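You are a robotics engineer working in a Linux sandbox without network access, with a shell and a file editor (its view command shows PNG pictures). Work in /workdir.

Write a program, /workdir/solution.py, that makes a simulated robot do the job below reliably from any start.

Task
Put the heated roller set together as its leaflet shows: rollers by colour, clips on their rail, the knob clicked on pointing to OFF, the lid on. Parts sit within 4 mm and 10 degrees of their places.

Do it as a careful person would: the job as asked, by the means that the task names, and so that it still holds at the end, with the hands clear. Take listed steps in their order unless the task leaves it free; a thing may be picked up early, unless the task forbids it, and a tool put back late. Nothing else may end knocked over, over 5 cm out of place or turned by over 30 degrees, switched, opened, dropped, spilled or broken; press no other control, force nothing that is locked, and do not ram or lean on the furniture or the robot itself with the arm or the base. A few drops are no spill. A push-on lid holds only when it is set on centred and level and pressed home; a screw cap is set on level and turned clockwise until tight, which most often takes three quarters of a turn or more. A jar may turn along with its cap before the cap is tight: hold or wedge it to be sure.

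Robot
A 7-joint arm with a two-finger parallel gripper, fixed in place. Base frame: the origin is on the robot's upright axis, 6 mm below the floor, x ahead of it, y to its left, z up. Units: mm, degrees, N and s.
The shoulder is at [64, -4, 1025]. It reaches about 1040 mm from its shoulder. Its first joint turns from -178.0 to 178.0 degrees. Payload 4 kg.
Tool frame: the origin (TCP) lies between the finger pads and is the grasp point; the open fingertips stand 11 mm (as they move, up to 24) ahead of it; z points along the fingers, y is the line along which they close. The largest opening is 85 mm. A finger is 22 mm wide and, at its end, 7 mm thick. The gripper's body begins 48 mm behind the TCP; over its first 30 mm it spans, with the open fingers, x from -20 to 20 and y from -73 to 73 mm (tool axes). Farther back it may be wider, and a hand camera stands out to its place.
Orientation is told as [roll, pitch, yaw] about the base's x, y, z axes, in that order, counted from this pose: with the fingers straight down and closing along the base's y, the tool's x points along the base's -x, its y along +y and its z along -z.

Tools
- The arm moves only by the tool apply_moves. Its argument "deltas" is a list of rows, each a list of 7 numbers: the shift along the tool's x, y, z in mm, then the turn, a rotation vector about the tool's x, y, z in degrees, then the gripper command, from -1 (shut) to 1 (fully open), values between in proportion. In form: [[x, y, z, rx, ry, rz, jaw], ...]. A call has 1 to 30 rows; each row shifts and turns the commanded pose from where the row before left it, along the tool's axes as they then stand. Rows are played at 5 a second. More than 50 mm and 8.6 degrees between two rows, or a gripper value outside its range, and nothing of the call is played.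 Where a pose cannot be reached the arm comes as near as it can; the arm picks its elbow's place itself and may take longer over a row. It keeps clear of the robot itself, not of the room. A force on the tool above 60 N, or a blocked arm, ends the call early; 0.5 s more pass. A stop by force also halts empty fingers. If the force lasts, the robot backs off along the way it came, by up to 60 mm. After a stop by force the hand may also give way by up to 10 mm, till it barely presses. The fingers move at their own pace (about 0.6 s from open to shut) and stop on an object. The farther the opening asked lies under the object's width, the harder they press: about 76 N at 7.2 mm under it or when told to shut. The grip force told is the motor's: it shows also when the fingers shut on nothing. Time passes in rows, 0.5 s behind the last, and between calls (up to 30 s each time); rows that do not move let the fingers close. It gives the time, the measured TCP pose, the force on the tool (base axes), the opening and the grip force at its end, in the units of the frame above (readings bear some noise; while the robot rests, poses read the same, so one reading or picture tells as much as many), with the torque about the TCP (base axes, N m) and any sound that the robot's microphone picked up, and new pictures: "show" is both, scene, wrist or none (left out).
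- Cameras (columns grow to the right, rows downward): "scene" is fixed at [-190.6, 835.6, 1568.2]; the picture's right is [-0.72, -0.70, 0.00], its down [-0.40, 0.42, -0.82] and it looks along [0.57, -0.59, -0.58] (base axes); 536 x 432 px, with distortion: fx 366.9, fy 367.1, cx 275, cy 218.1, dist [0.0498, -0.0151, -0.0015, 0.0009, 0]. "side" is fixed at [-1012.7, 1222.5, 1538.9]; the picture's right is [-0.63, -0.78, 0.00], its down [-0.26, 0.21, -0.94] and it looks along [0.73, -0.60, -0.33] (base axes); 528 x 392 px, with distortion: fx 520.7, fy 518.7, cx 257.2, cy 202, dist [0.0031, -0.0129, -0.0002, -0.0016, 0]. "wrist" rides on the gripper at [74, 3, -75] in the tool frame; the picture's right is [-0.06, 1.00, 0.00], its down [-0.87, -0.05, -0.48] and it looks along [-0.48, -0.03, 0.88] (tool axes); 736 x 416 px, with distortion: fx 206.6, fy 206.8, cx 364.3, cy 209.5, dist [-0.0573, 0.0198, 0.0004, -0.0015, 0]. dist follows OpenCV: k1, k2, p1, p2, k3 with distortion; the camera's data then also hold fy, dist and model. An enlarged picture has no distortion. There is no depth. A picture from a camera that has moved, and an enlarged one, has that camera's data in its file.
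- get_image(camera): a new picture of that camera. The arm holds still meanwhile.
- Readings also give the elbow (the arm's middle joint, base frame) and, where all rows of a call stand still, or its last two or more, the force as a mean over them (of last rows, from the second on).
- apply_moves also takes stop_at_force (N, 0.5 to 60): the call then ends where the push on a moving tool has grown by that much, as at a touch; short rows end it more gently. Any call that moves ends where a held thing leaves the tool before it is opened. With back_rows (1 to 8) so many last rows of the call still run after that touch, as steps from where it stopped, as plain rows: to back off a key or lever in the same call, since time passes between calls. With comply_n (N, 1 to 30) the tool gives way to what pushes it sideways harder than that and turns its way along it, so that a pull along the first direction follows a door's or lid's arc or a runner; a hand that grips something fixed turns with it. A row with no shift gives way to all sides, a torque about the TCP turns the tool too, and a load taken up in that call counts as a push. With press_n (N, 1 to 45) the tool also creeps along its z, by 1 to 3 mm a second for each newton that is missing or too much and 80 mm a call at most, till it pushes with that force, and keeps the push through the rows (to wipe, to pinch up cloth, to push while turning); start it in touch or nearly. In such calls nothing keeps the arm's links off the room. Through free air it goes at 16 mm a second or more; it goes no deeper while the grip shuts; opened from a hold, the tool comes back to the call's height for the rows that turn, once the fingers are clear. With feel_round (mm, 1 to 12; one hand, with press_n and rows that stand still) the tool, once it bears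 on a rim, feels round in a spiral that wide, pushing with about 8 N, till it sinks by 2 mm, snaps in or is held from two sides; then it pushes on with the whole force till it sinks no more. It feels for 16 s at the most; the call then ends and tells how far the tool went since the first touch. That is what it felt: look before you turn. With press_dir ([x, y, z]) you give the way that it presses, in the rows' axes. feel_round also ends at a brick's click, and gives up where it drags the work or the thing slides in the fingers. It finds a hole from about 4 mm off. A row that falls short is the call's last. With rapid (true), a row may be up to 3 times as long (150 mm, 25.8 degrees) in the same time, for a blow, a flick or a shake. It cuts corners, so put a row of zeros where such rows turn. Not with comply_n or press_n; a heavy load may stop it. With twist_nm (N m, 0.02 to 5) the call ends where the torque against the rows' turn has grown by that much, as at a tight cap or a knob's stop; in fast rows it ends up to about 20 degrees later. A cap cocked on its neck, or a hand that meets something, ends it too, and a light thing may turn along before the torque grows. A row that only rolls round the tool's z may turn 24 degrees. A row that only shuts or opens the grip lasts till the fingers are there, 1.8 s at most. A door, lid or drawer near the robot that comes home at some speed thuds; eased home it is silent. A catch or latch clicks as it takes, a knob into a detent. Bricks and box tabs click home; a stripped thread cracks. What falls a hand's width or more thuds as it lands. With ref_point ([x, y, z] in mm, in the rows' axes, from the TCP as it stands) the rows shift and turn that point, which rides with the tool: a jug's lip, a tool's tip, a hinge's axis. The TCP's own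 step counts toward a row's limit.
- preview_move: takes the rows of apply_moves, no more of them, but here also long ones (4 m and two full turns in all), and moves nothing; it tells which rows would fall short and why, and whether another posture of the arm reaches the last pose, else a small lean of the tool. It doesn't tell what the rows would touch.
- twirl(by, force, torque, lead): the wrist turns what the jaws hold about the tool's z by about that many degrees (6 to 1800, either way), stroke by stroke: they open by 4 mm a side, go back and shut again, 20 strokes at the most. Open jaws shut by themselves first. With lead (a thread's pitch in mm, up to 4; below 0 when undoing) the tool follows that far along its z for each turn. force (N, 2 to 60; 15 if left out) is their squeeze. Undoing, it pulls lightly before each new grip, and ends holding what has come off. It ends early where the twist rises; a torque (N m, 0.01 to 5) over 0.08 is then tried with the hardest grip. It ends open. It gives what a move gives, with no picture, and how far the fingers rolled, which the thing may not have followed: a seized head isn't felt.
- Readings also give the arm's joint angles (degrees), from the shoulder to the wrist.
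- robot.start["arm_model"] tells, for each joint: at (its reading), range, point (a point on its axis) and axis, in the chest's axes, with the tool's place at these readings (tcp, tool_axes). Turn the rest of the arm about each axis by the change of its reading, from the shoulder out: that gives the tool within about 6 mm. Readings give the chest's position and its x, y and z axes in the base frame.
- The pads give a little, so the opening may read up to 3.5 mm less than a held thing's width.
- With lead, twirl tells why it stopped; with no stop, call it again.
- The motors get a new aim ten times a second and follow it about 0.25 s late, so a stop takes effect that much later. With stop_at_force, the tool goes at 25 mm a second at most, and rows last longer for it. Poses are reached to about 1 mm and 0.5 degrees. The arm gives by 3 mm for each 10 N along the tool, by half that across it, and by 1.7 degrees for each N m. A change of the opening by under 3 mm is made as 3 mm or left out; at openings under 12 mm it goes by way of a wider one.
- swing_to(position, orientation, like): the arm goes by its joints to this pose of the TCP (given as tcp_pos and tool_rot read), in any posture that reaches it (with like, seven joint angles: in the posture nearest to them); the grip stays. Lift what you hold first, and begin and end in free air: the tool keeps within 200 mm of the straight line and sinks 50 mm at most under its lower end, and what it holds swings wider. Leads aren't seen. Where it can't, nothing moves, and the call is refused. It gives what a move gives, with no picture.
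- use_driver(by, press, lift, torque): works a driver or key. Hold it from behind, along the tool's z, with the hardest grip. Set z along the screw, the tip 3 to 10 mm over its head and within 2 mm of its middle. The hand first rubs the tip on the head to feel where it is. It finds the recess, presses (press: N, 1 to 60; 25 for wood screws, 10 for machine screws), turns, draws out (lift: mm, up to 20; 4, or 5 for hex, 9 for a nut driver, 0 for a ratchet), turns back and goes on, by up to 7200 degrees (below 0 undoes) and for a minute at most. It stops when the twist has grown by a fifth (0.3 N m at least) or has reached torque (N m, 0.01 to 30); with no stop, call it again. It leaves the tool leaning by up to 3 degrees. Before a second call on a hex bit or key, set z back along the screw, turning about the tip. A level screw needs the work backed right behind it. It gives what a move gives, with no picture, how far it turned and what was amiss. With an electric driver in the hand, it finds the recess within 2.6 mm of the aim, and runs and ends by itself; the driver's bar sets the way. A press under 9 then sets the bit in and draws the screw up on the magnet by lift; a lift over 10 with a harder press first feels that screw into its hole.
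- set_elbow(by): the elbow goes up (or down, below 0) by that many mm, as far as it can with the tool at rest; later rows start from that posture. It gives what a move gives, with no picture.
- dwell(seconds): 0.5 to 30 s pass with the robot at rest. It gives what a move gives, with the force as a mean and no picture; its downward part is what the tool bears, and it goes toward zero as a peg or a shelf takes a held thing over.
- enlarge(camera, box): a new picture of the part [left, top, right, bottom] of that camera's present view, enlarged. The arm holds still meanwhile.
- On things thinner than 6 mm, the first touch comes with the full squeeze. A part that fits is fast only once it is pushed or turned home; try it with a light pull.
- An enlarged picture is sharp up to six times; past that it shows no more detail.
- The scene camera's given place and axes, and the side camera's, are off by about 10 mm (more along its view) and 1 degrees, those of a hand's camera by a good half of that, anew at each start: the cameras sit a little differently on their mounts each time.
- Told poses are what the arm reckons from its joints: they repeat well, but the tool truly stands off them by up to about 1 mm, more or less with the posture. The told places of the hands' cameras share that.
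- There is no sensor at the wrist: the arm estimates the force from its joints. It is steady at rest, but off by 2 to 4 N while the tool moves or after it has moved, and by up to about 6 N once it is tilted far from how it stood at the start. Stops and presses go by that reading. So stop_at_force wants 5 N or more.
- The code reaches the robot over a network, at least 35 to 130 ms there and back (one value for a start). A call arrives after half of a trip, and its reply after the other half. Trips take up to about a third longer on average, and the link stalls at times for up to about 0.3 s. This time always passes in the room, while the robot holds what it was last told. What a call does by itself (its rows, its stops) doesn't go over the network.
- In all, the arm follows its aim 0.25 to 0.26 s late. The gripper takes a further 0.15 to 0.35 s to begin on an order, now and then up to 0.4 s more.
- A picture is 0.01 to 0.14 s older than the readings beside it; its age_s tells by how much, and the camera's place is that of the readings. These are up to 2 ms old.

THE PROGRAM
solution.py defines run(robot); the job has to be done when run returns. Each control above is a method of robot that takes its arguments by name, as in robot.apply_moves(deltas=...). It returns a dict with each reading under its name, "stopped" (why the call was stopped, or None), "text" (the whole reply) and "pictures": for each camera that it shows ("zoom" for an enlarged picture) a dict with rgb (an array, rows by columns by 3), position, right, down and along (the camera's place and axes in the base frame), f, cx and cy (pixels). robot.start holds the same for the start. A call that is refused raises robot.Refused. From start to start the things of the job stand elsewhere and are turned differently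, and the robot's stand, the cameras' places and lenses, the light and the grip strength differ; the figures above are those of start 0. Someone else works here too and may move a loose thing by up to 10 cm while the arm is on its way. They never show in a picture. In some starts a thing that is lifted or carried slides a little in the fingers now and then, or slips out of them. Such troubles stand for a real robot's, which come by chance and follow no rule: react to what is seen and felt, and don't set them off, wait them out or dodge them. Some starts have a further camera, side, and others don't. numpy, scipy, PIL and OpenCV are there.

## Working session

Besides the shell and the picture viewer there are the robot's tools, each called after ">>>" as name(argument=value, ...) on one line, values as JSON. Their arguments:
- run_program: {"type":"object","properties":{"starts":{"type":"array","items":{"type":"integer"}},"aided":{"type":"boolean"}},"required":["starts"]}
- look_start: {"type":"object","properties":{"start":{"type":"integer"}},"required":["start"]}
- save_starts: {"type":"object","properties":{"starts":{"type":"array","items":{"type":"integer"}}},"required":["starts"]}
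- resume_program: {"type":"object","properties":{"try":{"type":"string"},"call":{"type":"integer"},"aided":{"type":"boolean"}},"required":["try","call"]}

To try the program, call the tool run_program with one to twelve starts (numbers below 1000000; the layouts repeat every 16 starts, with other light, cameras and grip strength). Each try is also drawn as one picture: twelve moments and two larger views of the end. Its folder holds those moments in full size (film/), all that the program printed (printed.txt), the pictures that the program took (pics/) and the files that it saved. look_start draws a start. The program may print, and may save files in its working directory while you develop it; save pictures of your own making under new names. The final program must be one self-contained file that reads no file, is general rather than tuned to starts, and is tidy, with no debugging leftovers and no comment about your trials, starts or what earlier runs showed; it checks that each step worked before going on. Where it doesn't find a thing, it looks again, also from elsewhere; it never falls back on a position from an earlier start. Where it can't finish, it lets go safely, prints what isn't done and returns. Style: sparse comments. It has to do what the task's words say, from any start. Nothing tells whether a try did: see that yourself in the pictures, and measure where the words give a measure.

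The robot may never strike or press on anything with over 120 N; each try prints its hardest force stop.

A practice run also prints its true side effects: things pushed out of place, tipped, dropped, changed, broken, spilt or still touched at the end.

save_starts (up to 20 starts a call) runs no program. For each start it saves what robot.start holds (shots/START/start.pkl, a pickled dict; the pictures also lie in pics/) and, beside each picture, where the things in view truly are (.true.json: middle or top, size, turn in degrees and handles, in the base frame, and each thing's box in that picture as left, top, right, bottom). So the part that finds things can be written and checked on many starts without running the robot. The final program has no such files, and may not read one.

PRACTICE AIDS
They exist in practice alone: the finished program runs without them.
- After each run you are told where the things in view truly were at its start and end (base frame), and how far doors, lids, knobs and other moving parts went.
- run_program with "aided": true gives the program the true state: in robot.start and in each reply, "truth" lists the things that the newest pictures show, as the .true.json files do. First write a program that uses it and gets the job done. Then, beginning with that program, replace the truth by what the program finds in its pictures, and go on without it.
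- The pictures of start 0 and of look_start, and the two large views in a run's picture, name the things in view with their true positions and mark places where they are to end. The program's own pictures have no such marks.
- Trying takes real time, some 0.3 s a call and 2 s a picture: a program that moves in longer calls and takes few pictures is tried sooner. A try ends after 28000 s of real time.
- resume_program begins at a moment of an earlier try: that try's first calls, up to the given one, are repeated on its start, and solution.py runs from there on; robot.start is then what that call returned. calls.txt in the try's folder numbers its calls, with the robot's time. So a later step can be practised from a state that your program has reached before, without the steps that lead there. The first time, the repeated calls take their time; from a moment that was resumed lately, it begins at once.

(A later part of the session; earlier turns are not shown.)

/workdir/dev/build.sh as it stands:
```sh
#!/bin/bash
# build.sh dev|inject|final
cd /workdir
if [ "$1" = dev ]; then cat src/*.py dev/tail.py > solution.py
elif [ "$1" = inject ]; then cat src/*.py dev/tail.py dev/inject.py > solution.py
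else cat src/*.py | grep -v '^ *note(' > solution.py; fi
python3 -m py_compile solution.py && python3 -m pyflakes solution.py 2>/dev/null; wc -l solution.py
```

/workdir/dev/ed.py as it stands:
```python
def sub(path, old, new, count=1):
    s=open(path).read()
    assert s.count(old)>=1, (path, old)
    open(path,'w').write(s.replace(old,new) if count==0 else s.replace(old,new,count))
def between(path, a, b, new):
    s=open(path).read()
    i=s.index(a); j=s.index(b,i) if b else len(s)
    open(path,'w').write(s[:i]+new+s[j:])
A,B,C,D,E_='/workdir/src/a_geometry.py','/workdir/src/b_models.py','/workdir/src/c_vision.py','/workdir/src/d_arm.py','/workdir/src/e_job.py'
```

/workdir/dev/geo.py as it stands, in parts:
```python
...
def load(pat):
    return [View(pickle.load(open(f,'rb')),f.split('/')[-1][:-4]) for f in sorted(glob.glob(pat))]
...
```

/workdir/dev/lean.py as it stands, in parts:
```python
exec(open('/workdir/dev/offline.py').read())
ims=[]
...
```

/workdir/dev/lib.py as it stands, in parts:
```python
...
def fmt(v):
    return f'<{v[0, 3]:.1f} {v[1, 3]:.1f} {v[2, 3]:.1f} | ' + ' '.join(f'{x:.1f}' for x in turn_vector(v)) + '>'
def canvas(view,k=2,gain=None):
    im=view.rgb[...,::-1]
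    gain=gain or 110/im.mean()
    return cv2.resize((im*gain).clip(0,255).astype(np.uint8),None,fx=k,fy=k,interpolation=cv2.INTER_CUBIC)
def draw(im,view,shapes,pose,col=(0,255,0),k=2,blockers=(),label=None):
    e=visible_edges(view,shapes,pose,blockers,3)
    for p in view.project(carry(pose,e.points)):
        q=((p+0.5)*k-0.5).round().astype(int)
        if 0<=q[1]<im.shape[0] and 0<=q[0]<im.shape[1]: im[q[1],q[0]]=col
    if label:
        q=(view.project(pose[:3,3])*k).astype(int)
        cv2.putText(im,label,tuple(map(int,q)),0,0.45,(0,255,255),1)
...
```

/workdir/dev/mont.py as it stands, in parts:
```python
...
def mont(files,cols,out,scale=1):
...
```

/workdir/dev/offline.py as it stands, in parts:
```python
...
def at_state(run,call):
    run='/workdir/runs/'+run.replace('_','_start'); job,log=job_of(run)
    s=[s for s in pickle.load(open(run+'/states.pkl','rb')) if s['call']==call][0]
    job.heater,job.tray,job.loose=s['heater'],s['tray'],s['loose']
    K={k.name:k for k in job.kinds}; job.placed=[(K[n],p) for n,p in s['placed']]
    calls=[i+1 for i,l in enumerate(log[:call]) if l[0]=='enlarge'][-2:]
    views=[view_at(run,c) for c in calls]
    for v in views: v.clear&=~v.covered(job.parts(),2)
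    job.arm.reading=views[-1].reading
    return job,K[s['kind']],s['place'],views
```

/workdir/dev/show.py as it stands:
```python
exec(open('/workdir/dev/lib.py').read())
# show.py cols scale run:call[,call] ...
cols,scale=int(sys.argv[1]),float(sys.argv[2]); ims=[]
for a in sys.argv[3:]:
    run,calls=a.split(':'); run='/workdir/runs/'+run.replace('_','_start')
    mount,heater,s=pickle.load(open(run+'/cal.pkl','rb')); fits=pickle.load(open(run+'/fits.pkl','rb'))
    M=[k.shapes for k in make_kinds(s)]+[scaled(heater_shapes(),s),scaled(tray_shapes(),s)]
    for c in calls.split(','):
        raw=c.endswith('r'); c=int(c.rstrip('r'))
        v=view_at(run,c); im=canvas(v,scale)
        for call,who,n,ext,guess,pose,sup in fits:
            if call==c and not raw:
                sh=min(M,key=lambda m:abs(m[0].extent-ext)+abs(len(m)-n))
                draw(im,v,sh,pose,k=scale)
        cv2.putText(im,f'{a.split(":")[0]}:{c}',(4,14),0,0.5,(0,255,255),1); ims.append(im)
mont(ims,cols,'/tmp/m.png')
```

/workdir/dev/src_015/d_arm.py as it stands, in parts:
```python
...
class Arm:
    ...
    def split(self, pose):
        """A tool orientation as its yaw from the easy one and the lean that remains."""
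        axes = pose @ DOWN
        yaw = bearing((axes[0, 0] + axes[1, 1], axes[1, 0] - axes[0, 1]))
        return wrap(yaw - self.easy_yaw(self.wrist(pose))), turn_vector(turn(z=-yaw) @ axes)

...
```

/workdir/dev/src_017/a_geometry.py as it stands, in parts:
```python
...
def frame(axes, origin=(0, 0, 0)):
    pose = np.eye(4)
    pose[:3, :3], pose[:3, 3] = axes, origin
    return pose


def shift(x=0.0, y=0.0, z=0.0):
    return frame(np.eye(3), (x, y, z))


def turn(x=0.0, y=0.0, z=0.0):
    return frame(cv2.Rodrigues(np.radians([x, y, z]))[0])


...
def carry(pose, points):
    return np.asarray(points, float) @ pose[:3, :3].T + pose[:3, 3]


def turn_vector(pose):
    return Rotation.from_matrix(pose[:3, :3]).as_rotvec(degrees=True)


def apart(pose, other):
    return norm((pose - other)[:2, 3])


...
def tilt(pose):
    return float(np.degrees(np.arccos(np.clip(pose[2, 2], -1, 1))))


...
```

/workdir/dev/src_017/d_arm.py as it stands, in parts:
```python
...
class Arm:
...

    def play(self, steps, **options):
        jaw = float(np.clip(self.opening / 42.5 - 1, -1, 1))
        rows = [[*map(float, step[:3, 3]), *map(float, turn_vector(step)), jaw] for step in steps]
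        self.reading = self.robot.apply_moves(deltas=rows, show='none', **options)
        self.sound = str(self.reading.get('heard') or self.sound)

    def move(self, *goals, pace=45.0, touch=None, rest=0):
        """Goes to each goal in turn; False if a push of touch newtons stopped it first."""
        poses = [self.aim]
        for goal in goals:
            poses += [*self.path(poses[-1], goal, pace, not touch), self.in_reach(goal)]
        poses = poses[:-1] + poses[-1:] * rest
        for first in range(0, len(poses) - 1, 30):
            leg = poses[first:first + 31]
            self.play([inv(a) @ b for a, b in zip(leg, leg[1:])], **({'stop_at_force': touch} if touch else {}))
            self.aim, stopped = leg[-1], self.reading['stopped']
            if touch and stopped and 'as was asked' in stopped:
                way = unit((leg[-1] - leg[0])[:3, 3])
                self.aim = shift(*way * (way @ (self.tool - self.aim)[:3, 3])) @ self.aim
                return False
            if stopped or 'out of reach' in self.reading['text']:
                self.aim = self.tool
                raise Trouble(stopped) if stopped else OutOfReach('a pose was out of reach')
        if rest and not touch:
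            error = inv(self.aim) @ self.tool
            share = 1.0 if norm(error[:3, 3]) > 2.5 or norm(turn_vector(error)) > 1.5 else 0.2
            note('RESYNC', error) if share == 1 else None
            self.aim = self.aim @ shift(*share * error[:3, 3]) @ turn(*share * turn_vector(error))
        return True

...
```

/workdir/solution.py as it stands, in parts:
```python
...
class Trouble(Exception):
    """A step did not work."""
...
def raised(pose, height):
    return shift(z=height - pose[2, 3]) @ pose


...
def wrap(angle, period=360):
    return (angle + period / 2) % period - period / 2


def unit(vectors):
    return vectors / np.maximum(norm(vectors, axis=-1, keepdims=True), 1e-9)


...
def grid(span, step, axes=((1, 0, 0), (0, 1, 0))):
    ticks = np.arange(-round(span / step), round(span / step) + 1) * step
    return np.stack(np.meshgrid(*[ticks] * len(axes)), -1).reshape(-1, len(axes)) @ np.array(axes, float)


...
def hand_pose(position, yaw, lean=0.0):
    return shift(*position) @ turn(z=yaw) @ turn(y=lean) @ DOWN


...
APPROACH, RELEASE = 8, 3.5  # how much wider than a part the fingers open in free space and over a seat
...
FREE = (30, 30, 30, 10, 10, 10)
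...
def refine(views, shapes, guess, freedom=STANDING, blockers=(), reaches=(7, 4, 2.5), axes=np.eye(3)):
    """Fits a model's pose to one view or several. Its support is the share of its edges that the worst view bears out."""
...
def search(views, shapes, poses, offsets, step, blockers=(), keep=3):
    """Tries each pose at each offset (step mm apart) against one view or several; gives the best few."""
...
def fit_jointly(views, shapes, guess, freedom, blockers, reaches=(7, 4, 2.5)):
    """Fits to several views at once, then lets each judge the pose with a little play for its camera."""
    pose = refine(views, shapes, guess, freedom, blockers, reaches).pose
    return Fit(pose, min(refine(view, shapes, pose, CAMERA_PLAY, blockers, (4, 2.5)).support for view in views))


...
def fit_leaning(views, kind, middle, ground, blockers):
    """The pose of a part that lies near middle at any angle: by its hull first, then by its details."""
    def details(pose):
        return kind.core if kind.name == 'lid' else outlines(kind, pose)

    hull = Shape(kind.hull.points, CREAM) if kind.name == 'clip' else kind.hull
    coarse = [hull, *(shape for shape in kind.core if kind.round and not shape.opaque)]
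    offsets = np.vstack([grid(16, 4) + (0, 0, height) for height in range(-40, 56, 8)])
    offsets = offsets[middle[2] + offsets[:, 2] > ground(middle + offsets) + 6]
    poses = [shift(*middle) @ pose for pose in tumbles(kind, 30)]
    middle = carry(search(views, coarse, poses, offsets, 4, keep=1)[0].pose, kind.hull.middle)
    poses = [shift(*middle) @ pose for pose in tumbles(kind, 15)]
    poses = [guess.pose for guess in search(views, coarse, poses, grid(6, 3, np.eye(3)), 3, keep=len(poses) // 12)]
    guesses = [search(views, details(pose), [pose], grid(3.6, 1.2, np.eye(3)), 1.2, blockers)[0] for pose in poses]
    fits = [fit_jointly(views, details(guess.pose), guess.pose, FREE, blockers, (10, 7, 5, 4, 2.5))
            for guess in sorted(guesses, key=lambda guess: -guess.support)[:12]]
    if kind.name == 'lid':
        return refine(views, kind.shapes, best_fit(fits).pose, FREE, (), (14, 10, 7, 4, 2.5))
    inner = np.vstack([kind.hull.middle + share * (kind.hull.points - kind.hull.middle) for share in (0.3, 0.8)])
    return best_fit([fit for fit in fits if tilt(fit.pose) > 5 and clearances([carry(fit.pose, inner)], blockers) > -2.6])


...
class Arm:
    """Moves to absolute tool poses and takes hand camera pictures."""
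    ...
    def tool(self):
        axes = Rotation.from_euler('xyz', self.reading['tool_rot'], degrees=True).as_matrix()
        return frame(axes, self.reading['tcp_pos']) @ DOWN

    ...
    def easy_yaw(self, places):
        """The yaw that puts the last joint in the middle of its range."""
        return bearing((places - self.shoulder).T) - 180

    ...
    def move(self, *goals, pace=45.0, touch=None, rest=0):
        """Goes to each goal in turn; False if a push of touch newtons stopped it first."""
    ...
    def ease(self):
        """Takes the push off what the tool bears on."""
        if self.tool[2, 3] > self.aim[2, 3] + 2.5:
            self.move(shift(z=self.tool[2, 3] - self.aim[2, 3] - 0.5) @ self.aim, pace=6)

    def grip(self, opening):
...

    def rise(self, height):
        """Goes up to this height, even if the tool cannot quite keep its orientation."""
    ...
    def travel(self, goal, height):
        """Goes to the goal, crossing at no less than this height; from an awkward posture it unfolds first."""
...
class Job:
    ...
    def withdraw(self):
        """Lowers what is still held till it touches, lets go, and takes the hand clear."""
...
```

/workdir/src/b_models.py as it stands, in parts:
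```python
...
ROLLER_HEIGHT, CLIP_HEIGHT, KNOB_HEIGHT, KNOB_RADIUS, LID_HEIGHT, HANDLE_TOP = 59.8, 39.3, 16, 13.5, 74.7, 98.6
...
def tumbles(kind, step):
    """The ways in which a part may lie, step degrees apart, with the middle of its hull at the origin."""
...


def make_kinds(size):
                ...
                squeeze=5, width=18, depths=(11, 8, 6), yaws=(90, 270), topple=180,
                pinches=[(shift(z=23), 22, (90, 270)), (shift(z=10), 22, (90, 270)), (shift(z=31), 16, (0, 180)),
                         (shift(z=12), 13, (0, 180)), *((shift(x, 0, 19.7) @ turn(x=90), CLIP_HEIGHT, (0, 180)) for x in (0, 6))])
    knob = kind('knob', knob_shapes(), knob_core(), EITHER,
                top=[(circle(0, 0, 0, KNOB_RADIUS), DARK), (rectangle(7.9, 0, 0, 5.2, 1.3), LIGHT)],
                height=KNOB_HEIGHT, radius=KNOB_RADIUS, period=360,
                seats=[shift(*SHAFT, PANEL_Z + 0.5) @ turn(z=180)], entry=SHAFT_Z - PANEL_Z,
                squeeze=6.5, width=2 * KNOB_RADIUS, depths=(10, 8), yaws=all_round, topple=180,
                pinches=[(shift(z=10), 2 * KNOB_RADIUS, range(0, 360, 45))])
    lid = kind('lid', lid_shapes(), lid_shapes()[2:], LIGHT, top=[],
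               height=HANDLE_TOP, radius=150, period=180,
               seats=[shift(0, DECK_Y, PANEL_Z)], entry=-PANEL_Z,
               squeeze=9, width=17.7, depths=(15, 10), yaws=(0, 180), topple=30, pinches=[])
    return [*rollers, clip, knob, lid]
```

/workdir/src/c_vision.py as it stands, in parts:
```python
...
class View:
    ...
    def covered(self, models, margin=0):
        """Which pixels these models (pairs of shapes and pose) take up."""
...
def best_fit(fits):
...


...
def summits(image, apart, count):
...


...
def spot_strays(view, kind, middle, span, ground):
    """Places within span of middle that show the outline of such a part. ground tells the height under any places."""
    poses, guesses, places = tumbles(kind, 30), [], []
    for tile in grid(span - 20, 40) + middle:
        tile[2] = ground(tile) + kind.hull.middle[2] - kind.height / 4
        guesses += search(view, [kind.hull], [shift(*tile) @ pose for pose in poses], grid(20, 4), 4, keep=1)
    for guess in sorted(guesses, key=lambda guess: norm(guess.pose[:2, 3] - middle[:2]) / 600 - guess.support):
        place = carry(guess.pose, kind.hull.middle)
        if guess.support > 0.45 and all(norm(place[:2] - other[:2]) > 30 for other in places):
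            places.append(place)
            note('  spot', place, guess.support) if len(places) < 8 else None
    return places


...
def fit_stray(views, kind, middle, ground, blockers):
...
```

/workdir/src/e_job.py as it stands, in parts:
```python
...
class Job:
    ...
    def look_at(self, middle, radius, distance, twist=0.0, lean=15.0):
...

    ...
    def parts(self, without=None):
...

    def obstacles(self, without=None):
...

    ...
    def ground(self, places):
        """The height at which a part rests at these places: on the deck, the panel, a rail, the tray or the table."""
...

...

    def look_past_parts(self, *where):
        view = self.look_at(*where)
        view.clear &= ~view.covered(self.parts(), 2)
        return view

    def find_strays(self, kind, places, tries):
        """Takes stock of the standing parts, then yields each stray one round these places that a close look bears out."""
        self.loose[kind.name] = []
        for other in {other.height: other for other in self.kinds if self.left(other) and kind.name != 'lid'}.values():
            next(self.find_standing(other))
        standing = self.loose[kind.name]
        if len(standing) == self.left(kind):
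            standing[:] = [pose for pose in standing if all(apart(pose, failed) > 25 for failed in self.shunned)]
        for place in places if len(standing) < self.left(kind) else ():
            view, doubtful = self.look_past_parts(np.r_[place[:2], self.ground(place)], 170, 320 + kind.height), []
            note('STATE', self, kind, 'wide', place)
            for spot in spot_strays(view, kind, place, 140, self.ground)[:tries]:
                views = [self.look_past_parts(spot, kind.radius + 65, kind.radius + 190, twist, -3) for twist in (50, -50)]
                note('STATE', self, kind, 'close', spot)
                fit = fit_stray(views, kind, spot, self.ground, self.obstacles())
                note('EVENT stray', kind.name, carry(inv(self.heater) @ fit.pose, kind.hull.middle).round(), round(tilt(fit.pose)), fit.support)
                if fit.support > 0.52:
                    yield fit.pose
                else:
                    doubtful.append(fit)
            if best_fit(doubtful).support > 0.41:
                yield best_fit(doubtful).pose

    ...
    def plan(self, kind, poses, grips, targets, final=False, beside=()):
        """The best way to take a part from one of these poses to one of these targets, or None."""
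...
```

View /tmp/m.png

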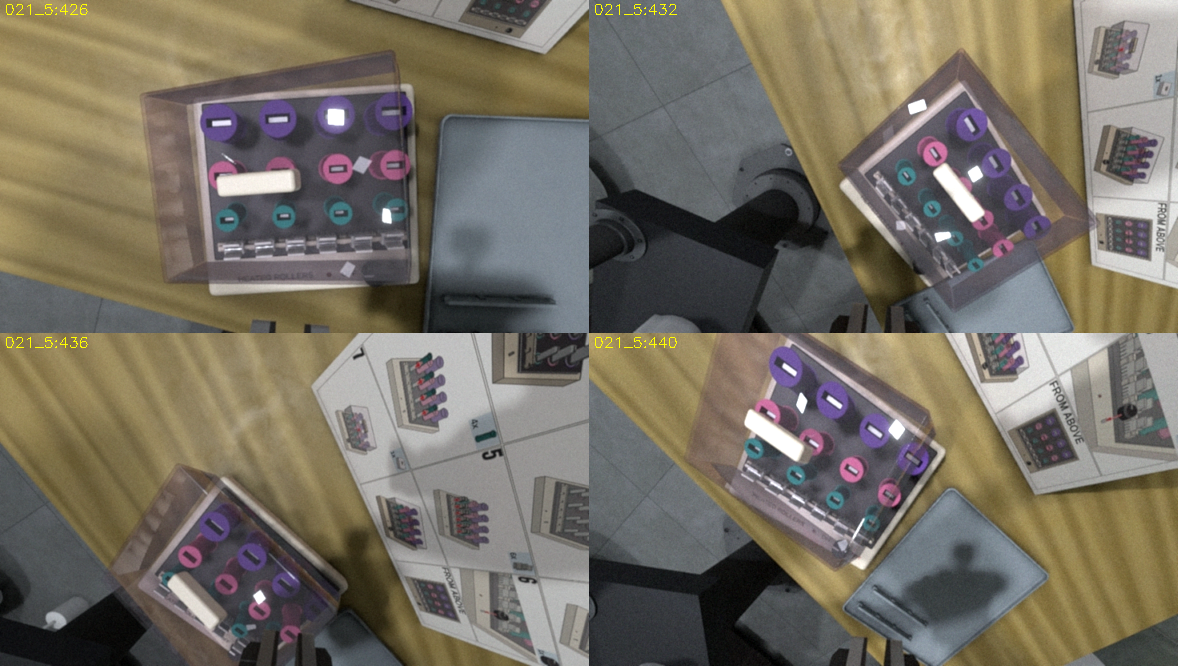

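```bash
cd /workdir && cat > /tmp/e.py <<'E'
exec(open('/workdir/dev/ed.py').read())
sub(C,"tile[2] = ground(tile) + kind.hull.middle[2] - kind.height / 4","tile[2] = ground(tile) + kind.hull.middle[2] * (1.2 if kind.name == 'lid' else 0.5)")
between(E_,"    def look_past_parts(","    def find_strays(",'''    def look_for(self, kind, *where):
        view = self.look_at(*where)
        if kind.name != 'lid':
            view.clear &= ~view.covered(self.parts(), 2)
        return view

''')
sub(E_,"self.look_past_parts(","self.look_for(kind, ",0)
sub(E_,"if best_fit(doubtful).support > 0.41:","if not kind.round and best_fit(doubtful).support > 0.41:")
sub(B,"pinches=[(shift(z=10), 2 * KNOB_RADIUS, range(0, 360, 45))])","pinches=[(shift(z=z), 2 * KNOB_RADIUS, range(0, 360, 45)) for z in (10, 4)])")
sub('/workdir/dev/offline.py',"for v in views: v.clear&=~v.covered(job.parts(),2)","for v in views: v.clear&=~v.covered(job.parts() if s['kind']!='lid' else [],2)")
sub(A,"def apart(",'''def halfway(pose, other):
    return frame((pose @ turn(*turn_vector(inv(pose) @ other) / 2))[:3, :3], (pose + other)[:3, 3] / 2)


def apart(''')
sub(D,"""        poses = poses[:-1] + poses[-1:] * rest
""","""        poses = poses[:-1] + poses[-1:] * rest
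        poses[1:] = [pose for a, b in zip(poses, poses[1:]) for pose in self.in_rows(a, b)]
""")
sub(D,"    def play(",'''    def in_rows(self, start, goal):
        """The goal, after as many poses in between as the limits of a row call for."""
        step = inv(start) @ goal
        if norm(step[:3, 3]) < 49.8 and norm(turn_vector(step)) < 8.5:
            return [goal]
        return self.in_rows(start, halfway(start, goal)) + self.in_rows(halfway(start, goal), goal)

    def play(''')
E
python3 /tmp/e.py; cat > /tmp/k.py <<'E'
exec(open('/workdir/dev/offline.py').read())
job,kind,place,views=at_state('021_5',426)
sp=spot_strays(views[-1],kind,place,140,job.ground)
print(carry(inv(job.heater),sp[:3]).round())
ims=[]
for call in (430,434):
  job,kind,_,views=at_state('021_5',call)
  fit=fit_stray(views,kind,sp[0],job.ground,job.obstacles()); print(fmt(inv(job.heater)@fit.pose),tilt(fit.pose),fit.support)
  for v in views:
    im=canvas(v,1); draw(im,v,kind.shapes,fit.pose,k=1); ims.append(im)
  job.plan(kind,[fit.pose],kind.grips,[kind.seats[0]@turn(z=s) for s in (0,180)],True)
mont(ims,2,'/tmp/m.png')
start,log=pickle.load(open('runs/021_start7/log.pkl','rb'))
for n,k,r in log[366:378]:
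    print(n,(r.get('tcp_pos'),r.get('tool_rot'),r.get('joint angles')) if isinstance(r,dict) else k)
print([j for j in start['arm_model']['range']])
E
python3 /tmp/k.py | cut -c1-220
```

```text
  spot [334.5        473.8        827.20045034] 0.82
  spot [294.5        361.8        784.24606693] 0.73
  spot [350.5        405.8        827.20045034] 0.66
  spot [298.5        429.8        827.20045034] 0.69
  spot [334.5        361.8        819.38220068] 0.68
  spot [414.5        457.8        827.20045034] 0.55
  spot [406.5        525.8        827.20045034] 0.60
[[ -40.   -7.   95.]
 [ -31. -126.   52.]
 [   2.  -63.   95.]]
<-17.9 -5.9 23.1 | 27.1 -0.4 -176.2> 17.48837203155182 0.6229116945107399
plan True <0.0 0.0 99.8 | 180.0 -0.0 0.0> 0.00 5.00 5.00 7.00 <0.0 -8.5 -7.8 | 0.0 0.0 0.0>
<-53.2 -2.6 0.6 | -0.0 -0.0 7.5> 0.0001474014918150109 0.23923444976076555
plan True <0.0 0.0 99.8 | 180.0 -0.0 0.0> 0.00 5.00 5.00 7.00 <0.0 -8.5 -7.8 | 0.0 0.0 0.0>
enlarge (None, None, None)
apply_moves ([298.0, 341.4, 757.4], [-0.1, 69.9, -50.1], [17.8, 69.1, 3.2, 102.1, 115.3, -76.3, -7.1])
enlarge (None, None, None)
apply_moves ([297.5, 340.2, 731.1], [-0.1, 69.9, -50.1], [17.5, 72.8, 3.0, 100.1, 115.0, -75.4, -5.6])
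apply_moves ([297.6, 340.2, 731.4], [-0.2, 70.0, -50.2], [17.5, 72.7, 3.0, 100.1, 115.0, -75.5, -5.7])
enlarge (None, None, None)
apply_moves ([297.6, 339.7, 753.1], [-0.1, 69.9, -50.1], [17.4, 69.7, 3.0, 101.9, 115.5, -76.0, -6.8])
apply_moves ([298.1, 340.0, 995.2], [0.0, 69.9, -50.0], [17.9, 37.7, 3.8, 106.7, 120.2, -88.9, -31.0])
swing_to {'position': [414.3645165081687, 243.42330729950683, 995.0677463486697], 'orientation': [0, 0, np.float64(-145.52123814050822)], 'like': [np.float64(34.47876185949178), 20, 0, 90, 0, 70, 0]}
swing_to {'position': [455.5813207533046, 271.7283430320076, 1055.0677463486697], 'orientation': [0, 0, np.float64(-145.52123814050822)], 'like': [np.float64(34.47876185949178), 20, 0, 90, 0, 70, 0]}
swing_to {'position': [373.1477122630328, 215.11827156700605, 1115.0677463486697], 'orientation': [0, 0, np.float64(-145.52123814050822)], 'like': [np.float64(34.47876185949178), 20, 0, 90, 0, 70, 0]}
swing_to {'position': [488.55476414941336, 294.37237161800823, 1155.0677463486697], 'orientation': [0, 0, np.float64(-145.52123814050822)], 'like': [np.float64(34.47876185949178), 20, 0, 90, 0, 70, 0]}
[[-175.0, 175.0], [-126.0, 126.0], [-175.0, 175.0], [2.0, 145.0], [-175.0, 175.0], [-117.0, 117.0], [-175.0, 175.0]]
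```

View /tmp/m.png

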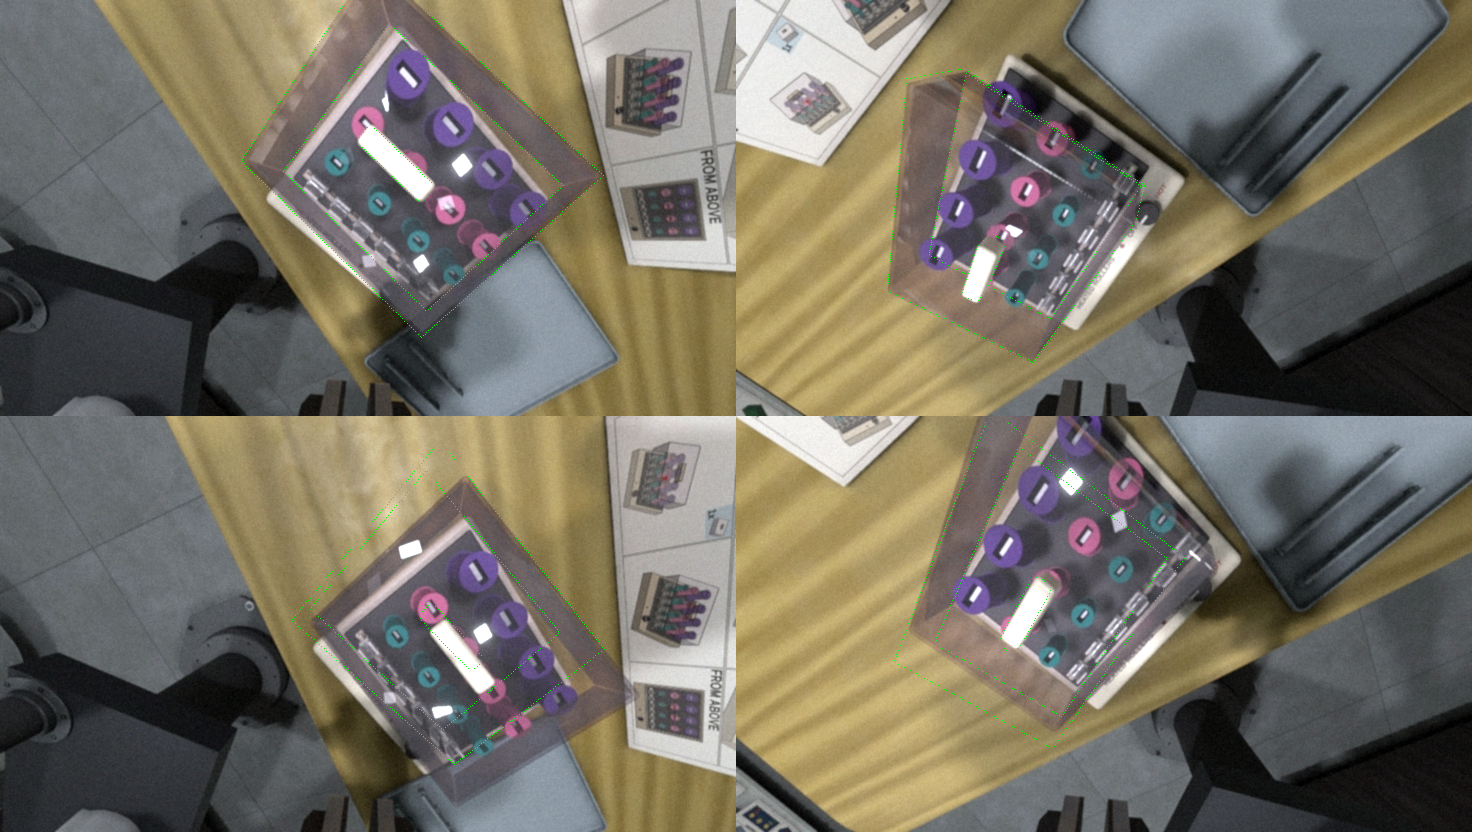

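```bash
cd /workdir && cat > /tmp/e.py <<'E'
exec(open('/workdir/dev/ed.py').read())
sub(C,"""        return refine(views, kind.shapes, best_fit(fits).pose, FREE, (), (14, 10, 7, 4, 2.5))
""","""        handle = best_fit(fits).pose @ shift(*kind.hull.middle)
        poses = [handle @ turn(*angles) @ shift(*-kind.hull.middle) for angles in grid(28, 4)]
        return best_fit([fit_jointly(views, kind.shapes, guess.pose, FREE, (), (14, 10, 7, 4, 2.5))
                         for guess in search(views, kind.shapes, poses, grid(4, 4, np.eye(3)), 8)])
""")
E
python3 /tmp/e.py; python3 /tmp/k.py | grep '^<'; sed -n '372,378p' runs/021_start7/calls.txt | cut -c1-100
cat src/*.py > solution.py; cat >> solution.py <<'E'


def run(robot):
    print(robot.start['tcp_pos'], robot.start['joint angles'])
    like=[34.5,20,0,90,0,70,0]
    for pos,ori in (([414,243,945],[0,0,-145]),([414,243,895],[0,0,-145]),([500,320,895],[0,0,-145]),([414,243,845],[0,0,-145]),([500,320,845],[0,0,-145]),([550,350,895],[0,30,-145])):
        try:
            r=robot.swing_to(position=pos,orientation=ori,like=like); print('ok',pos,ori,r['joint angles']); return
        except robot.Refused as e: print('no',pos,ori)
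E
```

```text
<-17.9 -5.9 23.1 | 27.1 -0.4 -176.2> 17.487787110586435 0.6467780429594272
<-17.3 -6.0 23.2 | -0.4 -17.5 1.8> 17.511000948412487 0.6817155756207675
372 1005.6 s enlarge
373 1007.0 s apply_moves
374 1009.6 s apply_moves
375 1011.6 s apply_moves
376 1013.2 s apply_moves
```

>>> resume_program(try="021_start7", call=374, aided=true)

```text
start 7: the program ran to its end; ended at 1010 s after 6 calls; force stops 0; side effects: hr clip0 is still touched; picture: runs/022_start7/film.png
truly, at the start (base frame, mm): roller heater middle [285.0, 492.0, 719.0], turned -50.0 degrees; large hair roller middle [508.0, 384.0, 707.0], turned 61.0 degrees; large hair roller middle [497.0, 212.0, 707.0], turned -180.0 degrees; large hair roller middle [510.0, 302.0, 707.0], turned 62.0 degrees; large hair roller middle [457.0, 429.0, 707.0], turned -34.0 degrees; medium hair roller middle [396.0, 322.0, 707.0], turned -141.0 degrees; medium hair roller middle [573.0, 303.0, 707.0], turned 12.0 degrees; medium hair roller middle [474.0, 335.0, 707.0], turned -83.0 degrees; medium hair roller middle [468.0, 267.0, 707.0], turned -115.0 degrees; small hair roller middle [528.0, 338.0, 707.0], turned -87.0 degrees; small hair roller middle [423.0, 266.0, 707.0], turned 153.0 degrees; small hair roller middle [429.0, 368.0, 707.0], turned 58.0 degrees; small hair roller middle [558.0, 236.0, 707.0], turned -71.0 degrees; roller clip middle [314.0, 227.0, 698.0], turned 143.0 degrees; roller clip middle [352.0, 216.0, 700.0], turned 138.0 degrees; roller clip middle [382.0, 189.0, 700.0], turned 138.0 degrees
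truly, at the end (base frame, mm): roller heater middle [285.0, 492.0, 719.0], turned -50.0 degrees; large hair roller middle [325.0, 558.0, 746.0], turned -51.0 degrees; large hair roller middle [358.0, 518.0, 746.0], turned 129.0 degrees; large hair roller middle [292.0, 598.0, 746.0], turned 129.0 degrees; large hair roller middle [391.0, 479.0, 746.0], turned 130.0 degrees; medium hair roller middle [353.0, 448.0, 746.0], turned 129.0 degrees; medium hair roller middle [255.0, 568.0, 746.0], turned -51.0 degrees; medium hair roller middle [288.0, 528.0, 746.0], turned -51.0 degrees; medium hair roller middle [320.0, 488.0, 746.0], turned -52.0 degrees; small hair roller middle [289.0, 462.0, 746.0], turned -51.0 degrees; small hair roller middle [322.0, 423.0, 746.0], turned 129.0 degrees; small hair roller middle [256.0, 502.0, 746.0], turned -51.0 degrees; small hair roller middle [224.0, 543.0, 746.0], turned -51.0 degrees; roller clip middle [286.0, 354.0, 982.0], turned -49.0 degrees; roller clip middle [257.0, 449.0, 738.0], turned 129.0 degrees; roller clip middle [238.0, 474.0, 738.0], turned 129.0 degrees
[298.0, 340.2, 995.4] [17.9, 37.7, 3.8, 106.7, 120.2, -88.9, -31.0]
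no [414, 243, 945] [0, 0, -145]
no [414, 243, 895] [0, 0, -145]
no [500, 320, 895] [0, 0, -145]
no [414, 243, 845] [0, 0, -145]
no [500, 320, 845] [0, 0, -145]
no [550, 350, 895] [0, 30, -145]
```

```bash
cd /workdir && cat > /tmp/e.py <<'E'
exec(open('/workdir/dev/ed.py').read())
between(D,"    def unfold(","    def travel(",'''    def swing(self, place, lean, joints):
        """Swings to a place, the tool leaning away from the robot; False if the arm finds no way."""
        yaw = wrap(self.easy_yaw(place))
        try:
            self.reading = self.robot.swing_to(position=place.tolist(), orientation=[0, lean, yaw], like=[wrap(yaw + 180), *joints])
        except self.robot.Refused:
            return False
        self.aim = self.tool if self.reading['stopped'] else hand_pose(place, yaw, lean)
        return True

    def unfold(self, toward, height):
        """Takes up the elbow-up posture, facing a place; if need be, it straightens the wrist first."""
        def place(radius, lift):
            return np.r_[self.shoulder[:2] + radius * unit(toward[:2] - self.shoulder[:2]), height + lift]

        self.rise(height)
        for radius, lift, share in ((430, 0, 0.5), (480, 60, 1), (520, 100, 0), (380, 120, 0), (520, 160, 0)):
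            if self.swing(place(radius, lift), 0, (20, 0, 90, 0, 70, 0)):
                return
            roll, _, spin = share * np.array(self.reading['joint angles'][4:])
            self.swing(place(580, 60), 50, (10, 0, 120, roll, 0, spin))
        raise Trouble('the arm could not take up its working posture')

''')
between(E_,"    def withdraw(","def run(",'''    def withdraw(self):
        """Lowers what is still held till it rests on something, lets go, and takes the hand clear."""
        arm, floor = self.arm, self.safe_height - 160
        while arm.holding:
            start = arm.tool[2, 3]
            arm.move(raised(arm.aim, floor), pace=4, touch=7)
            arm.ease()
            if start - arm.tool[2, 3] < 2:
                arm.grip(arm.width + APPROACH)
        arm.rise(self.safe_height + 100)


''')
E
python3 /tmp/e.py
cat src/*.py > solution.py; cat >> solution.py <<'E'


def note(*a): pass
def run(robot):
    robot.start['pictures']=robot.get_image(camera='wrist')['pictures']
    print(list(robot.start))
    if 'arm_model' not in robot.start:
        robot.start['arm_model']=MODEL
    arm=Arm(robot); arm.opening=30
    sw=arm.swing
    def swing(*a):
        r=sw(*a); print(r,a[1],arm.reading['joint angles']); return r
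    arm.swing=swing
    arm.unfold(np.array([500,300,0]),995)
E
python3 - <<'E' >> solution.py
import pickle
print('MODEL=',pickle.load(open('/workdir/runs/021_start7/log.pkl','rb'))[0]['arm_model'])
E
```

```text
(no output)
```

>>> resume_program(try="021_start7", call=374, aided=true)

```text
start 7: the program crashed; ended at 1010 s after 11 calls; force stops 0; side effects: hr clip0 is still touched; picture: runs/023_start7/film.png
truly, at the start (base frame, mm): roller heater middle [285.0, 492.0, 719.0], turned -50.0 degrees; large hair roller middle [508.0, 384.0, 707.0], turned 61.0 degrees; large hair roller middle [497.0, 212.0, 707.0], turned -180.0 degrees; large hair roller middle [510.0, 302.0, 707.0], turned 62.0 degrees; large hair roller middle [457.0, 429.0, 707.0], turned -34.0 degrees; medium hair roller middle [396.0, 322.0, 707.0], turned -141.0 degrees; medium hair roller middle [573.0, 303.0, 707.0], turned 12.0 degrees; medium hair roller middle [474.0, 335.0, 707.0], turned -83.0 degrees; medium hair roller middle [468.0, 267.0, 707.0], turned -115.0 degrees; small hair roller middle [528.0, 338.0, 707.0], turned -87.0 degrees; small hair roller middle [423.0, 266.0, 707.0], turned 153.0 degrees; small hair roller middle [429.0, 368.0, 707.0], turned 58.0 degrees; small hair roller middle [558.0, 236.0, 707.0], turned -71.0 degrees; roller clip middle [314.0, 227.0, 698.0], turned 143.0 degrees; roller clip middle [352.0, 216.0, 700.0], turned 138.0 degrees; roller clip middle [382.0, 189.0, 700.0], turned 138.0 degrees
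truly, at the end (base frame, mm): roller heater middle [285.0, 492.0, 719.0], turned -50.0 degrees; large hair roller middle [325.0, 558.0, 746.0], turned -51.0 degrees; large hair roller middle [358.0, 518.0, 746.0], turned 129.0 degrees; large hair roller middle [292.0, 598.0, 746.0], turned 129.0 degrees; large hair roller middle [391.0, 479.0, 746.0], turned 130.0 degrees; medium hair roller middle [353.0, 448.0, 746.0], turned 129.0 degrees; medium hair roller middle [255.0, 568.0, 746.0], turned -51.0 degrees; medium hair roller middle [288.0, 528.0, 746.0], turned -51.0 degrees; medium hair roller middle [320.0, 488.0, 746.0], turned -52.0 degrees; small hair roller middle [289.0, 462.0, 746.0], turned -51.0 degrees; small hair roller middle [322.0, 423.0, 746.0], turned 129.0 degrees; small hair roller middle [256.0, 502.0, 746.0], turned -51.0 degrees; small hair roller middle [224.0, 543.0, 746.0], turned -51.0 degrees; roller clip middle [286.0, 354.0, 982.0], turned -49.0 degrees; roller clip middle [257.0, 449.0, 738.0], turned 129.0 degrees; roller clip middle [238.0, 474.0, 738.0], turned 129.0 degrees
['stopped', 'text', 'clock', 'tcp_pos', 'tool_rot', 'wrist_force', 'torque', 'grip_width', 'grip_force', 'joint angles', 'elbow', "joints allow a turn about the tool's z of", 'chest position', 'chest axes', 'truth', 'pictures', 'arm_model']
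False 0 [17.9, 37.7, 3.8, 106.7, 120.2, -88.9, -31.0]
False 50 [17.9, 37.7, 3.8, 106.7, 120.2, -88.9, -31.0]
False 0 [17.9, 37.7, 3.8, 106.7, 120.2, -88.9, -31.0]
False 50 [17.9, 37.7, 3.8, 106.7, 120.2, -88.9, -31.0]
False 0 [17.9, 37.7, 3.8, 106.7, 120.2, -88.9, -31.0]
False 50 [17.9, 37.7, 3.8, 106.7, 120.2, -88.9, -31.0]
False 0 [17.9, 37.7, 3.8, 106.7, 120.2, -88.9, -31.0]
False 50 [17.9, 37.7, 3.8, 106.7, 120.2, -88.9, -31.0]
False 0 [17.9, 37.7, 3.8, 106.7, 120.2, -88.9, -31.0]
False 50 [17.9, 37.7, 3.8, 106.7, 120.2, -88.9, -31.0]
Traceback (most recent call last):
  File "solution.py", line 1520, in run
    arm.unfold(np.array([500,300,0]),995)
    ~~~~~~~~~~^^^^^^^^^^^^^^^^^^^^^^^^^^^
  File "solution.py", line 946, in unfold
    raise Trouble('the arm could not take up its working posture')
<run_path>.Trouble: the arm could not take up its working posture
```

```bash
cd /workdir && cat src/*.py > solution.py; cat >> solution.py <<'E'


def note(*a): pass
def run(robot):
    robot.start['pictures']=robot.get_image(camera='wrist')['pictures']
    arm=Arm(robot); arm.opening=30
    J=robot.start['joint angles']
    def sw(pos,ori,like=None):
        try:
            r=robot.swing_to(position=pos,orientation=ori,**({'like':like} if like else {})); print('ok',pos,ori,like,r['joint angles']); arm.reading=r; arm.aim=arm.tool; return True
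        except robot.Refused as e: print('no',pos,ori,like)
    sw([310,340,1000],[0,70,-50],J)
    sw([310,340,1000],[0,50,-50],J)
    for lean,yaw in ((50,-80),(50,-110),(40,-130),(20,-130),(0,-130)):
        try: arm.move(hand_pose((380,360,1000),yaw,lean),rest=2); print(lean,yaw,arm.reading['joint angles'])
        except Trouble as t: print(t,arm.reading['joint angles'])
        if sw([414,243,995],[0,0,-145],[34.5,20,0,90,0,70,0]): break
E
```

```text
(no output)
```

>>> resume_program(try="021_start7", call=374, aided=true)

```text
start 7: the program ran to its end; ended at 1023 s after 13 calls; force stops 0; side effects: hr clip0 is still touched; picture: runs/024_start7/film.png
truly, at the start (base frame, mm): roller heater middle [285.0, 492.0, 719.0], turned -50.0 degrees; large hair roller middle [508.0, 384.0, 707.0], turned 61.0 degrees; large hair roller middle [497.0, 212.0, 707.0], turned -180.0 degrees; large hair roller middle [510.0, 302.0, 707.0], turned 62.0 degrees; large hair roller middle [457.0, 429.0, 707.0], turned -34.0 degrees; medium hair roller middle [396.0, 322.0, 707.0], turned -141.0 degrees; medium hair roller middle [573.0, 303.0, 707.0], turned 12.0 degrees; medium hair roller middle [474.0, 335.0, 707.0], turned -83.0 degrees; medium hair roller middle [468.0, 267.0, 707.0], turned -115.0 degrees; small hair roller middle [528.0, 338.0, 707.0], turned -87.0 degrees; small hair roller middle [423.0, 266.0, 707.0], turned 153.0 degrees; small hair roller middle [429.0, 368.0, 707.0], turned 58.0 degrees; small hair roller middle [558.0, 236.0, 707.0], turned -71.0 degrees; roller clip middle [314.0, 227.0, 698.0], turned 143.0 degrees; roller clip middle [352.0, 216.0, 700.0], turned 138.0 degrees; roller clip middle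 [382.0, 189.0, 700.0], turned 138.0 degrees
truly, at the end (base frame, mm): roller heater middle [285.0, 492.0, 719.0], turned -50.0 degrees; large hair roller middle [325.0, 558.0, 746.0], turned -51.0 degrees; large hair roller middle [358.0, 518.0, 746.0], turned 129.0 degrees; large hair roller middle [292.0, 598.0, 746.0], turned 129.0 degrees; large hair roller middle [391.0, 479.0, 746.0], turned 130.0 degrees; medium hair roller middle [353.0, 448.0, 746.0], turned 129.0 degrees; medium hair roller middle [255.0, 568.0, 746.0], turned -51.0 degrees; medium hair roller middle [288.0, 528.0, 746.0], turned -51.0 degrees; medium hair roller middle [320.0, 488.0, 746.0], turned -52.0 degrees; small hair roller middle [289.0, 462.0, 746.0], turned -51.0 degrees; small hair roller middle [322.0, 423.0, 746.0], turned 129.0 degrees; small hair roller middle [256.0, 502.0, 746.0], turned -51.0 degrees; small hair roller middle [224.0, 543.0, 746.0], turned -51.0 degrees; roller clip middle [375.0, 355.0, 978.0], turned -129.0 degrees; roller clip middle [257.0, 449.0, 738.0], turned 129.0 degrees; roller clip middle [238.0, 474.0, 738.0], turned 129.0 degrees
ok [310, 340, 1000] [0, 70, -50] [17.9, 37.7, 3.8, 106.7, 120.2, -88.9, -31.0] [17.5, 38.2, 3.9, 104.2, 120.6, -90.2, -32.5]
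ok [310, 340, 1000] [0, 50, -50] [17.9, 37.7, 3.8, 106.7, 120.2, -88.9, -31.0] [27.1, 27.0, 7.9, 102.8, 129.7, -79.8, -46.2]
50 -80 [27.4, 21.5, 11.0, 112.4, 114.2, -61.7, -55.5]
no [414, 243, 995] [0, 0, -145] [34.5, 20, 0, 90, 0, 70, 0]
50 -110 [36.6, 9.7, 7.7, 130.3, 85.8, -31.0, -57.2]
no [414, 243, 995] [0, 0, -145] [34.5, 20, 0, 90, 0, 70, 0]
40 -130 [70.0, 5.9, 25.2, 125.5, 150.9, -10.4, -149.3]
no [414, 243, 995] [0, 0, -145] [34.5, 20, 0, 90, 0, 70, 0]
20 -130 [84.1, 15.4, 45.9, 105.5, 160.1, -44.9, -159.3]
no [414, 243, 995] [0, 0, -145] [34.5, 20, 0, 90, 0, 70, 0]
0 -130 [78.5, 30.6, 49.6, 83.6, 156.4, -76.4, -157.7]
no [414, 243, 995] [0, 0, -145] [34.5, 20, 0, 90, 0, 70, 0]
```

```bash
cd /workdir && cat > /tmp/e.py <<'E'
exec(open('/workdir/dev/ed.py').read())
between(D,"    def swing(","    def travel(",'''    def unfold(self, toward, height):
        """Takes up the elbow-up posture, facing a place, if the arm finds a way there."""
        yaw = self.easy_yaw(toward)
        like = [wrap(yaw + 180), 20, 0, 90, 0, 70, 0]
        self.rise(height)
        for radius, lift in ((430, 0), (480, 60), (380, 120), (520, 160)):
            place = np.r_[self.shoulder[:2] + radius * unit(toward[:2] - self.shoulder[:2]), height + lift]
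            try:
                self.reading = self.robot.swing_to(position=place.tolist(), orientation=[0, 0, wrap(yaw)], like=like)
            except self.robot.Refused:
                continue
            self.aim = self.tool if self.reading['stopped'] else hand_pose(place, yaw)
            return

''')
E
python3 /tmp/e.py; dev/build.sh inject; awk -F'[][]' '$2>=277 && $2<=312' runs/021_start7/notes.txt | grep -v spot | cut -c1-120|head -24; python3 dev/show.py 2 0.7 021_7:275r,279,307,311
```

```text
1623 solution.py
[277] EVENT stray clip [248.0, -119.0, -27.0] 82 0.52
[277] plan False <-16.5 -3.2 18.2 | 73.7 61.9 61.9> 2.90 -99.00 -99.00 -inf <345.5 63.4 -38.9 | 0.0 0.0 140.6>
[277] plan False <-16.9 -9.1 18.2 | 64.3 76.6 76.6> 3.25 5.00 4.74 3.44 <202.4 60.4 -28.7 | 7.4 89.8 -7.4>
[279] hover <-0.2 0.7 -0.2 | 0.9 0.2 -0.1> 0.29
[279] hover again <1.1 -0.7 4.4 | -4.5 -1.0 0.7> 0.29
[279] TROUBLE the clip was no longer where it had been seen <240.6 -125.3 25.1 | 111.3 131.4 7.0> 44.80
[282] found clip 0.79 0.79 0.78
[282] tray <-0.8 0.5 0.0 | -0.0 -0.0 -0.2> 0.81
[284] found knob 0.66
[284] tray <0.8 0.1 -0.0 | -0.0 0.0 0.1> 0.72
[286] lid <-293.0 -49.7 -43.2 | 0.0 -0.0 175.6> 0.98
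[292] EVENT stray clip [253.0, -238.0, -25.0] 0 0.33
[296] EVENT stray clip [206.0, -236.0, -25.0] 0 0.29
[300] EVENT stray clip [267.0, -147.0, -2.0] 46 0.38
[304] EVENT stray clip [188.0, -163.0, -22.0] 180 0.26
[308] EVENT stray clip [250.0, -222.0, -25.0] 0 0.25
[310] found clip 0.80 0.77 0.76
[310] tray <-0.6 -0.1 0.0 | -0.0 -0.0 -0.1> 0.80
[310] plan True <0.0 0.0 52.3 | 127.3 -127.3 -0.0> 0.75 4.87 1.11 1.56 <-15.7 -73.8 1.8 | 0.0 0.0 180.0>
[312] hover <0.2 -0.6 0.9 | -0.0 -0.0 0.4> 0.84
[312] grounded <0.1 -0.0 0.0 | 0.0 -0.0 0.4> 0.81
```

View /tmp/m.png

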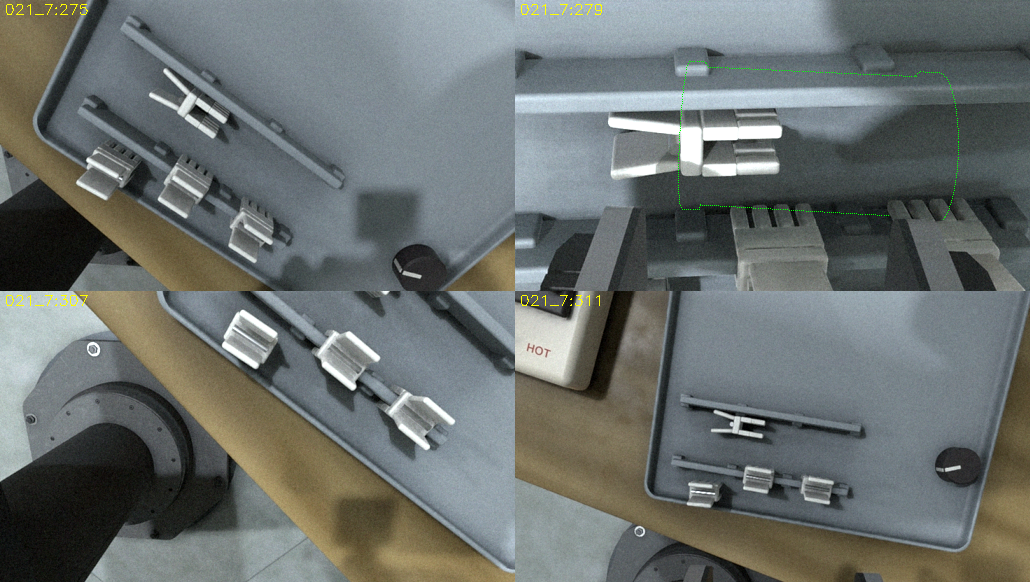

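```bash
cd /workdir && cat > /tmp/e.py <<'E'
exec(open('/workdir/dev/ed.py').read())
between(C,"def spot_strays(","def fit_jointly(",'''def lone_patches(view, kind, middle, span):
    """Places where a patch of a part's size and colour stands out against all that lies round it, with their contrast."""
    places, logs, inside = view.plan(middle, span, 2.0)
    values = np.where(inside, logs @ np.float32(kind.hull.cue), np.nan)
    values = ndimage.gaussian_filter(ndimage.maximum_filter(np.nan_to_num(values, nan=np.nanmedian(values)), 3), 3)
    ring = abs(norm(grid(80, 2), axis=1).reshape(81, 81) - 0.8 * kind.height) < 1
    contrast = inside * (values - ndimage.percentile_filter(values, 85, footprint=ring))
    return [(places[peak], contrast[peak]) for peak in zip(*summits(contrast - 0.05, 15, 3))]


def spot_strays(view, kind, middle, span, ground):
    """Places within span of middle that look like such a part. ground tells the height under any places."""
    def level(place):
        return np.r_[place[:2], ground(place) + kind.hull.middle[2] * (1.2 if kind.name == 'lid' else 0.5)]

    poses, guesses, places = tumbles(kind, 30), [], []
    for place, contrast in lone_patches(view, kind, level(middle), span):
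        sight = place - view.eye
        guesses.append((place + sight * (level(place) - place)[2] / sight[2], 0.55 + min(contrast, 0.25)))
    for tile in grid(span - 20, 40) + middle:
        guess = search(view, [kind.hull], [shift(*level(tile)) @ pose for pose in poses], grid(20, 4), 4)[0]
        guesses.append((carry(guess.pose, kind.hull.middle), guess.support))
    for place, score in sorted(guesses, key=lambda guess: norm(guess[0][:2] - middle[:2]) / 600 - guess[1]):
        if score > 0.45 and all(norm(place[:2] - other[:2]) > 30 for other in places):
            places.append(place)
            note('  spot', place, score) if len(places) < 8 else None
    return places


''')
E
python3 /tmp/e.py; cat > dev/spots.py <<'E'
exec(open('/workdir/dev/offline.py').read())
note=lambda *a: L.append((carry(inv(job.heater),a[1])[:2].round().astype(int).tolist(),round(float(a[2]),2)))
for a in sys.argv[1:]:
  run,call=a.split(':')
  st=[s for s in pickle.load(open('/workdir/runs/'+run.replace('_','_start')+'/states.pkl','rb')) if s['what']=='wide' and s['call']<=int(call)][-1]
  job,kind,place,views=at_state(run,st['call']); L=[]; t=time.time()
  spot_strays(views[-1],kind,place,140,job.ground); print(a,kind.name,round(time.time()-t),L[:4])
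E
python3 dev/spots.py 018_3:289 019_3:292 020_3:346 020_5:338 021_5:270 021_5:293 021_7:277 021_7:292 021_7:367 021_8:377 021_8:459 021_5:430 020_6:329 020_6:426 016_27:206 015_18:65
```

```text
018_3:289 clip 28 [([195, -142], 0.8), ([189, -269], 0.78), ([129, -101], 0.67), ([101, -116], 0.68)]
019_3:292 clip 27 [([247, -135], 0.8), ([187, -265], 0.75), ([102, -116], 0.68), ([103, -60], 0.71)]
020_3:346 clip 25 [([236, -142], 0.8), ([267, -135], 0.58), ([111, -115], 0.8), ([213, -266], 0.69)]
020_5:338 clip 24 [([201, -181], 0.69), ([117, -304], 0.8), ([237, -189], 0.53), ([133, -65], 0.68)]
021_5:270 clip 23 [([167, -71], 0.8), ([81, -67], 0.8), ([89, -289], 0.77), ([132, -72], 0.67)]
021_5:293 clip 25 [([331, -29], 0.71), ([448, 7], 0.66), ([401, -68], 0.54), ([401, -28], 0.46)]
021_7:277 clip 27 [([232, -119], 0.8), ([165, -229], 0.8), ([249, -255], 0.78), ([92, -106], 0.71)]
021_7:292 clip 28 [([232, -119], 0.8), ([156, -227], 0.8), ([218, -244], 0.71), ([255, -249], 0.7)]
021_7:367 clip 28 [([111, -30], 0.8), ([108, -115], 0.75), ([110, 63], 0.8), ([229, -125], 0.8)]
021_8:377 clip 28 [([249, -193], 0.8), ([117, -135], 0.78), ([250, -289], 0.7), ([251, -224], 0.58)]
021_8:459 knob 6 [([293, -145], 0.71), ([293, -252], 0.59), ([174, -192], 0.53), ([342, -235], 0.48)]
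021_5:430 lid 9 [([-40, -7], 0.82), ([22, 40], 0.8), ([-13, -96], 0.8), ([-55, -62], 0.69)]
020_6:329 knob 7 [([152, -149], 0.7), ([201, -243], 0.71), ([145, -294], 0.7), ([185, -160], 0.48)]
020_6:426 lid 9 [([-290, -98], 0.8), ([-334, -85], 0.8), ([-262, -152], 0.8), ([-155, -129], 0.72)]
016_27:206 teal roller 5 [([368, 101], 0.8), ([411, -26], 0.65)]
015_18:65 purple roller 5 [([87, 55], 0.69), ([198, -2], 0.8), ([-32, 57], 0.72), ([23, 44], 0.46)]
```

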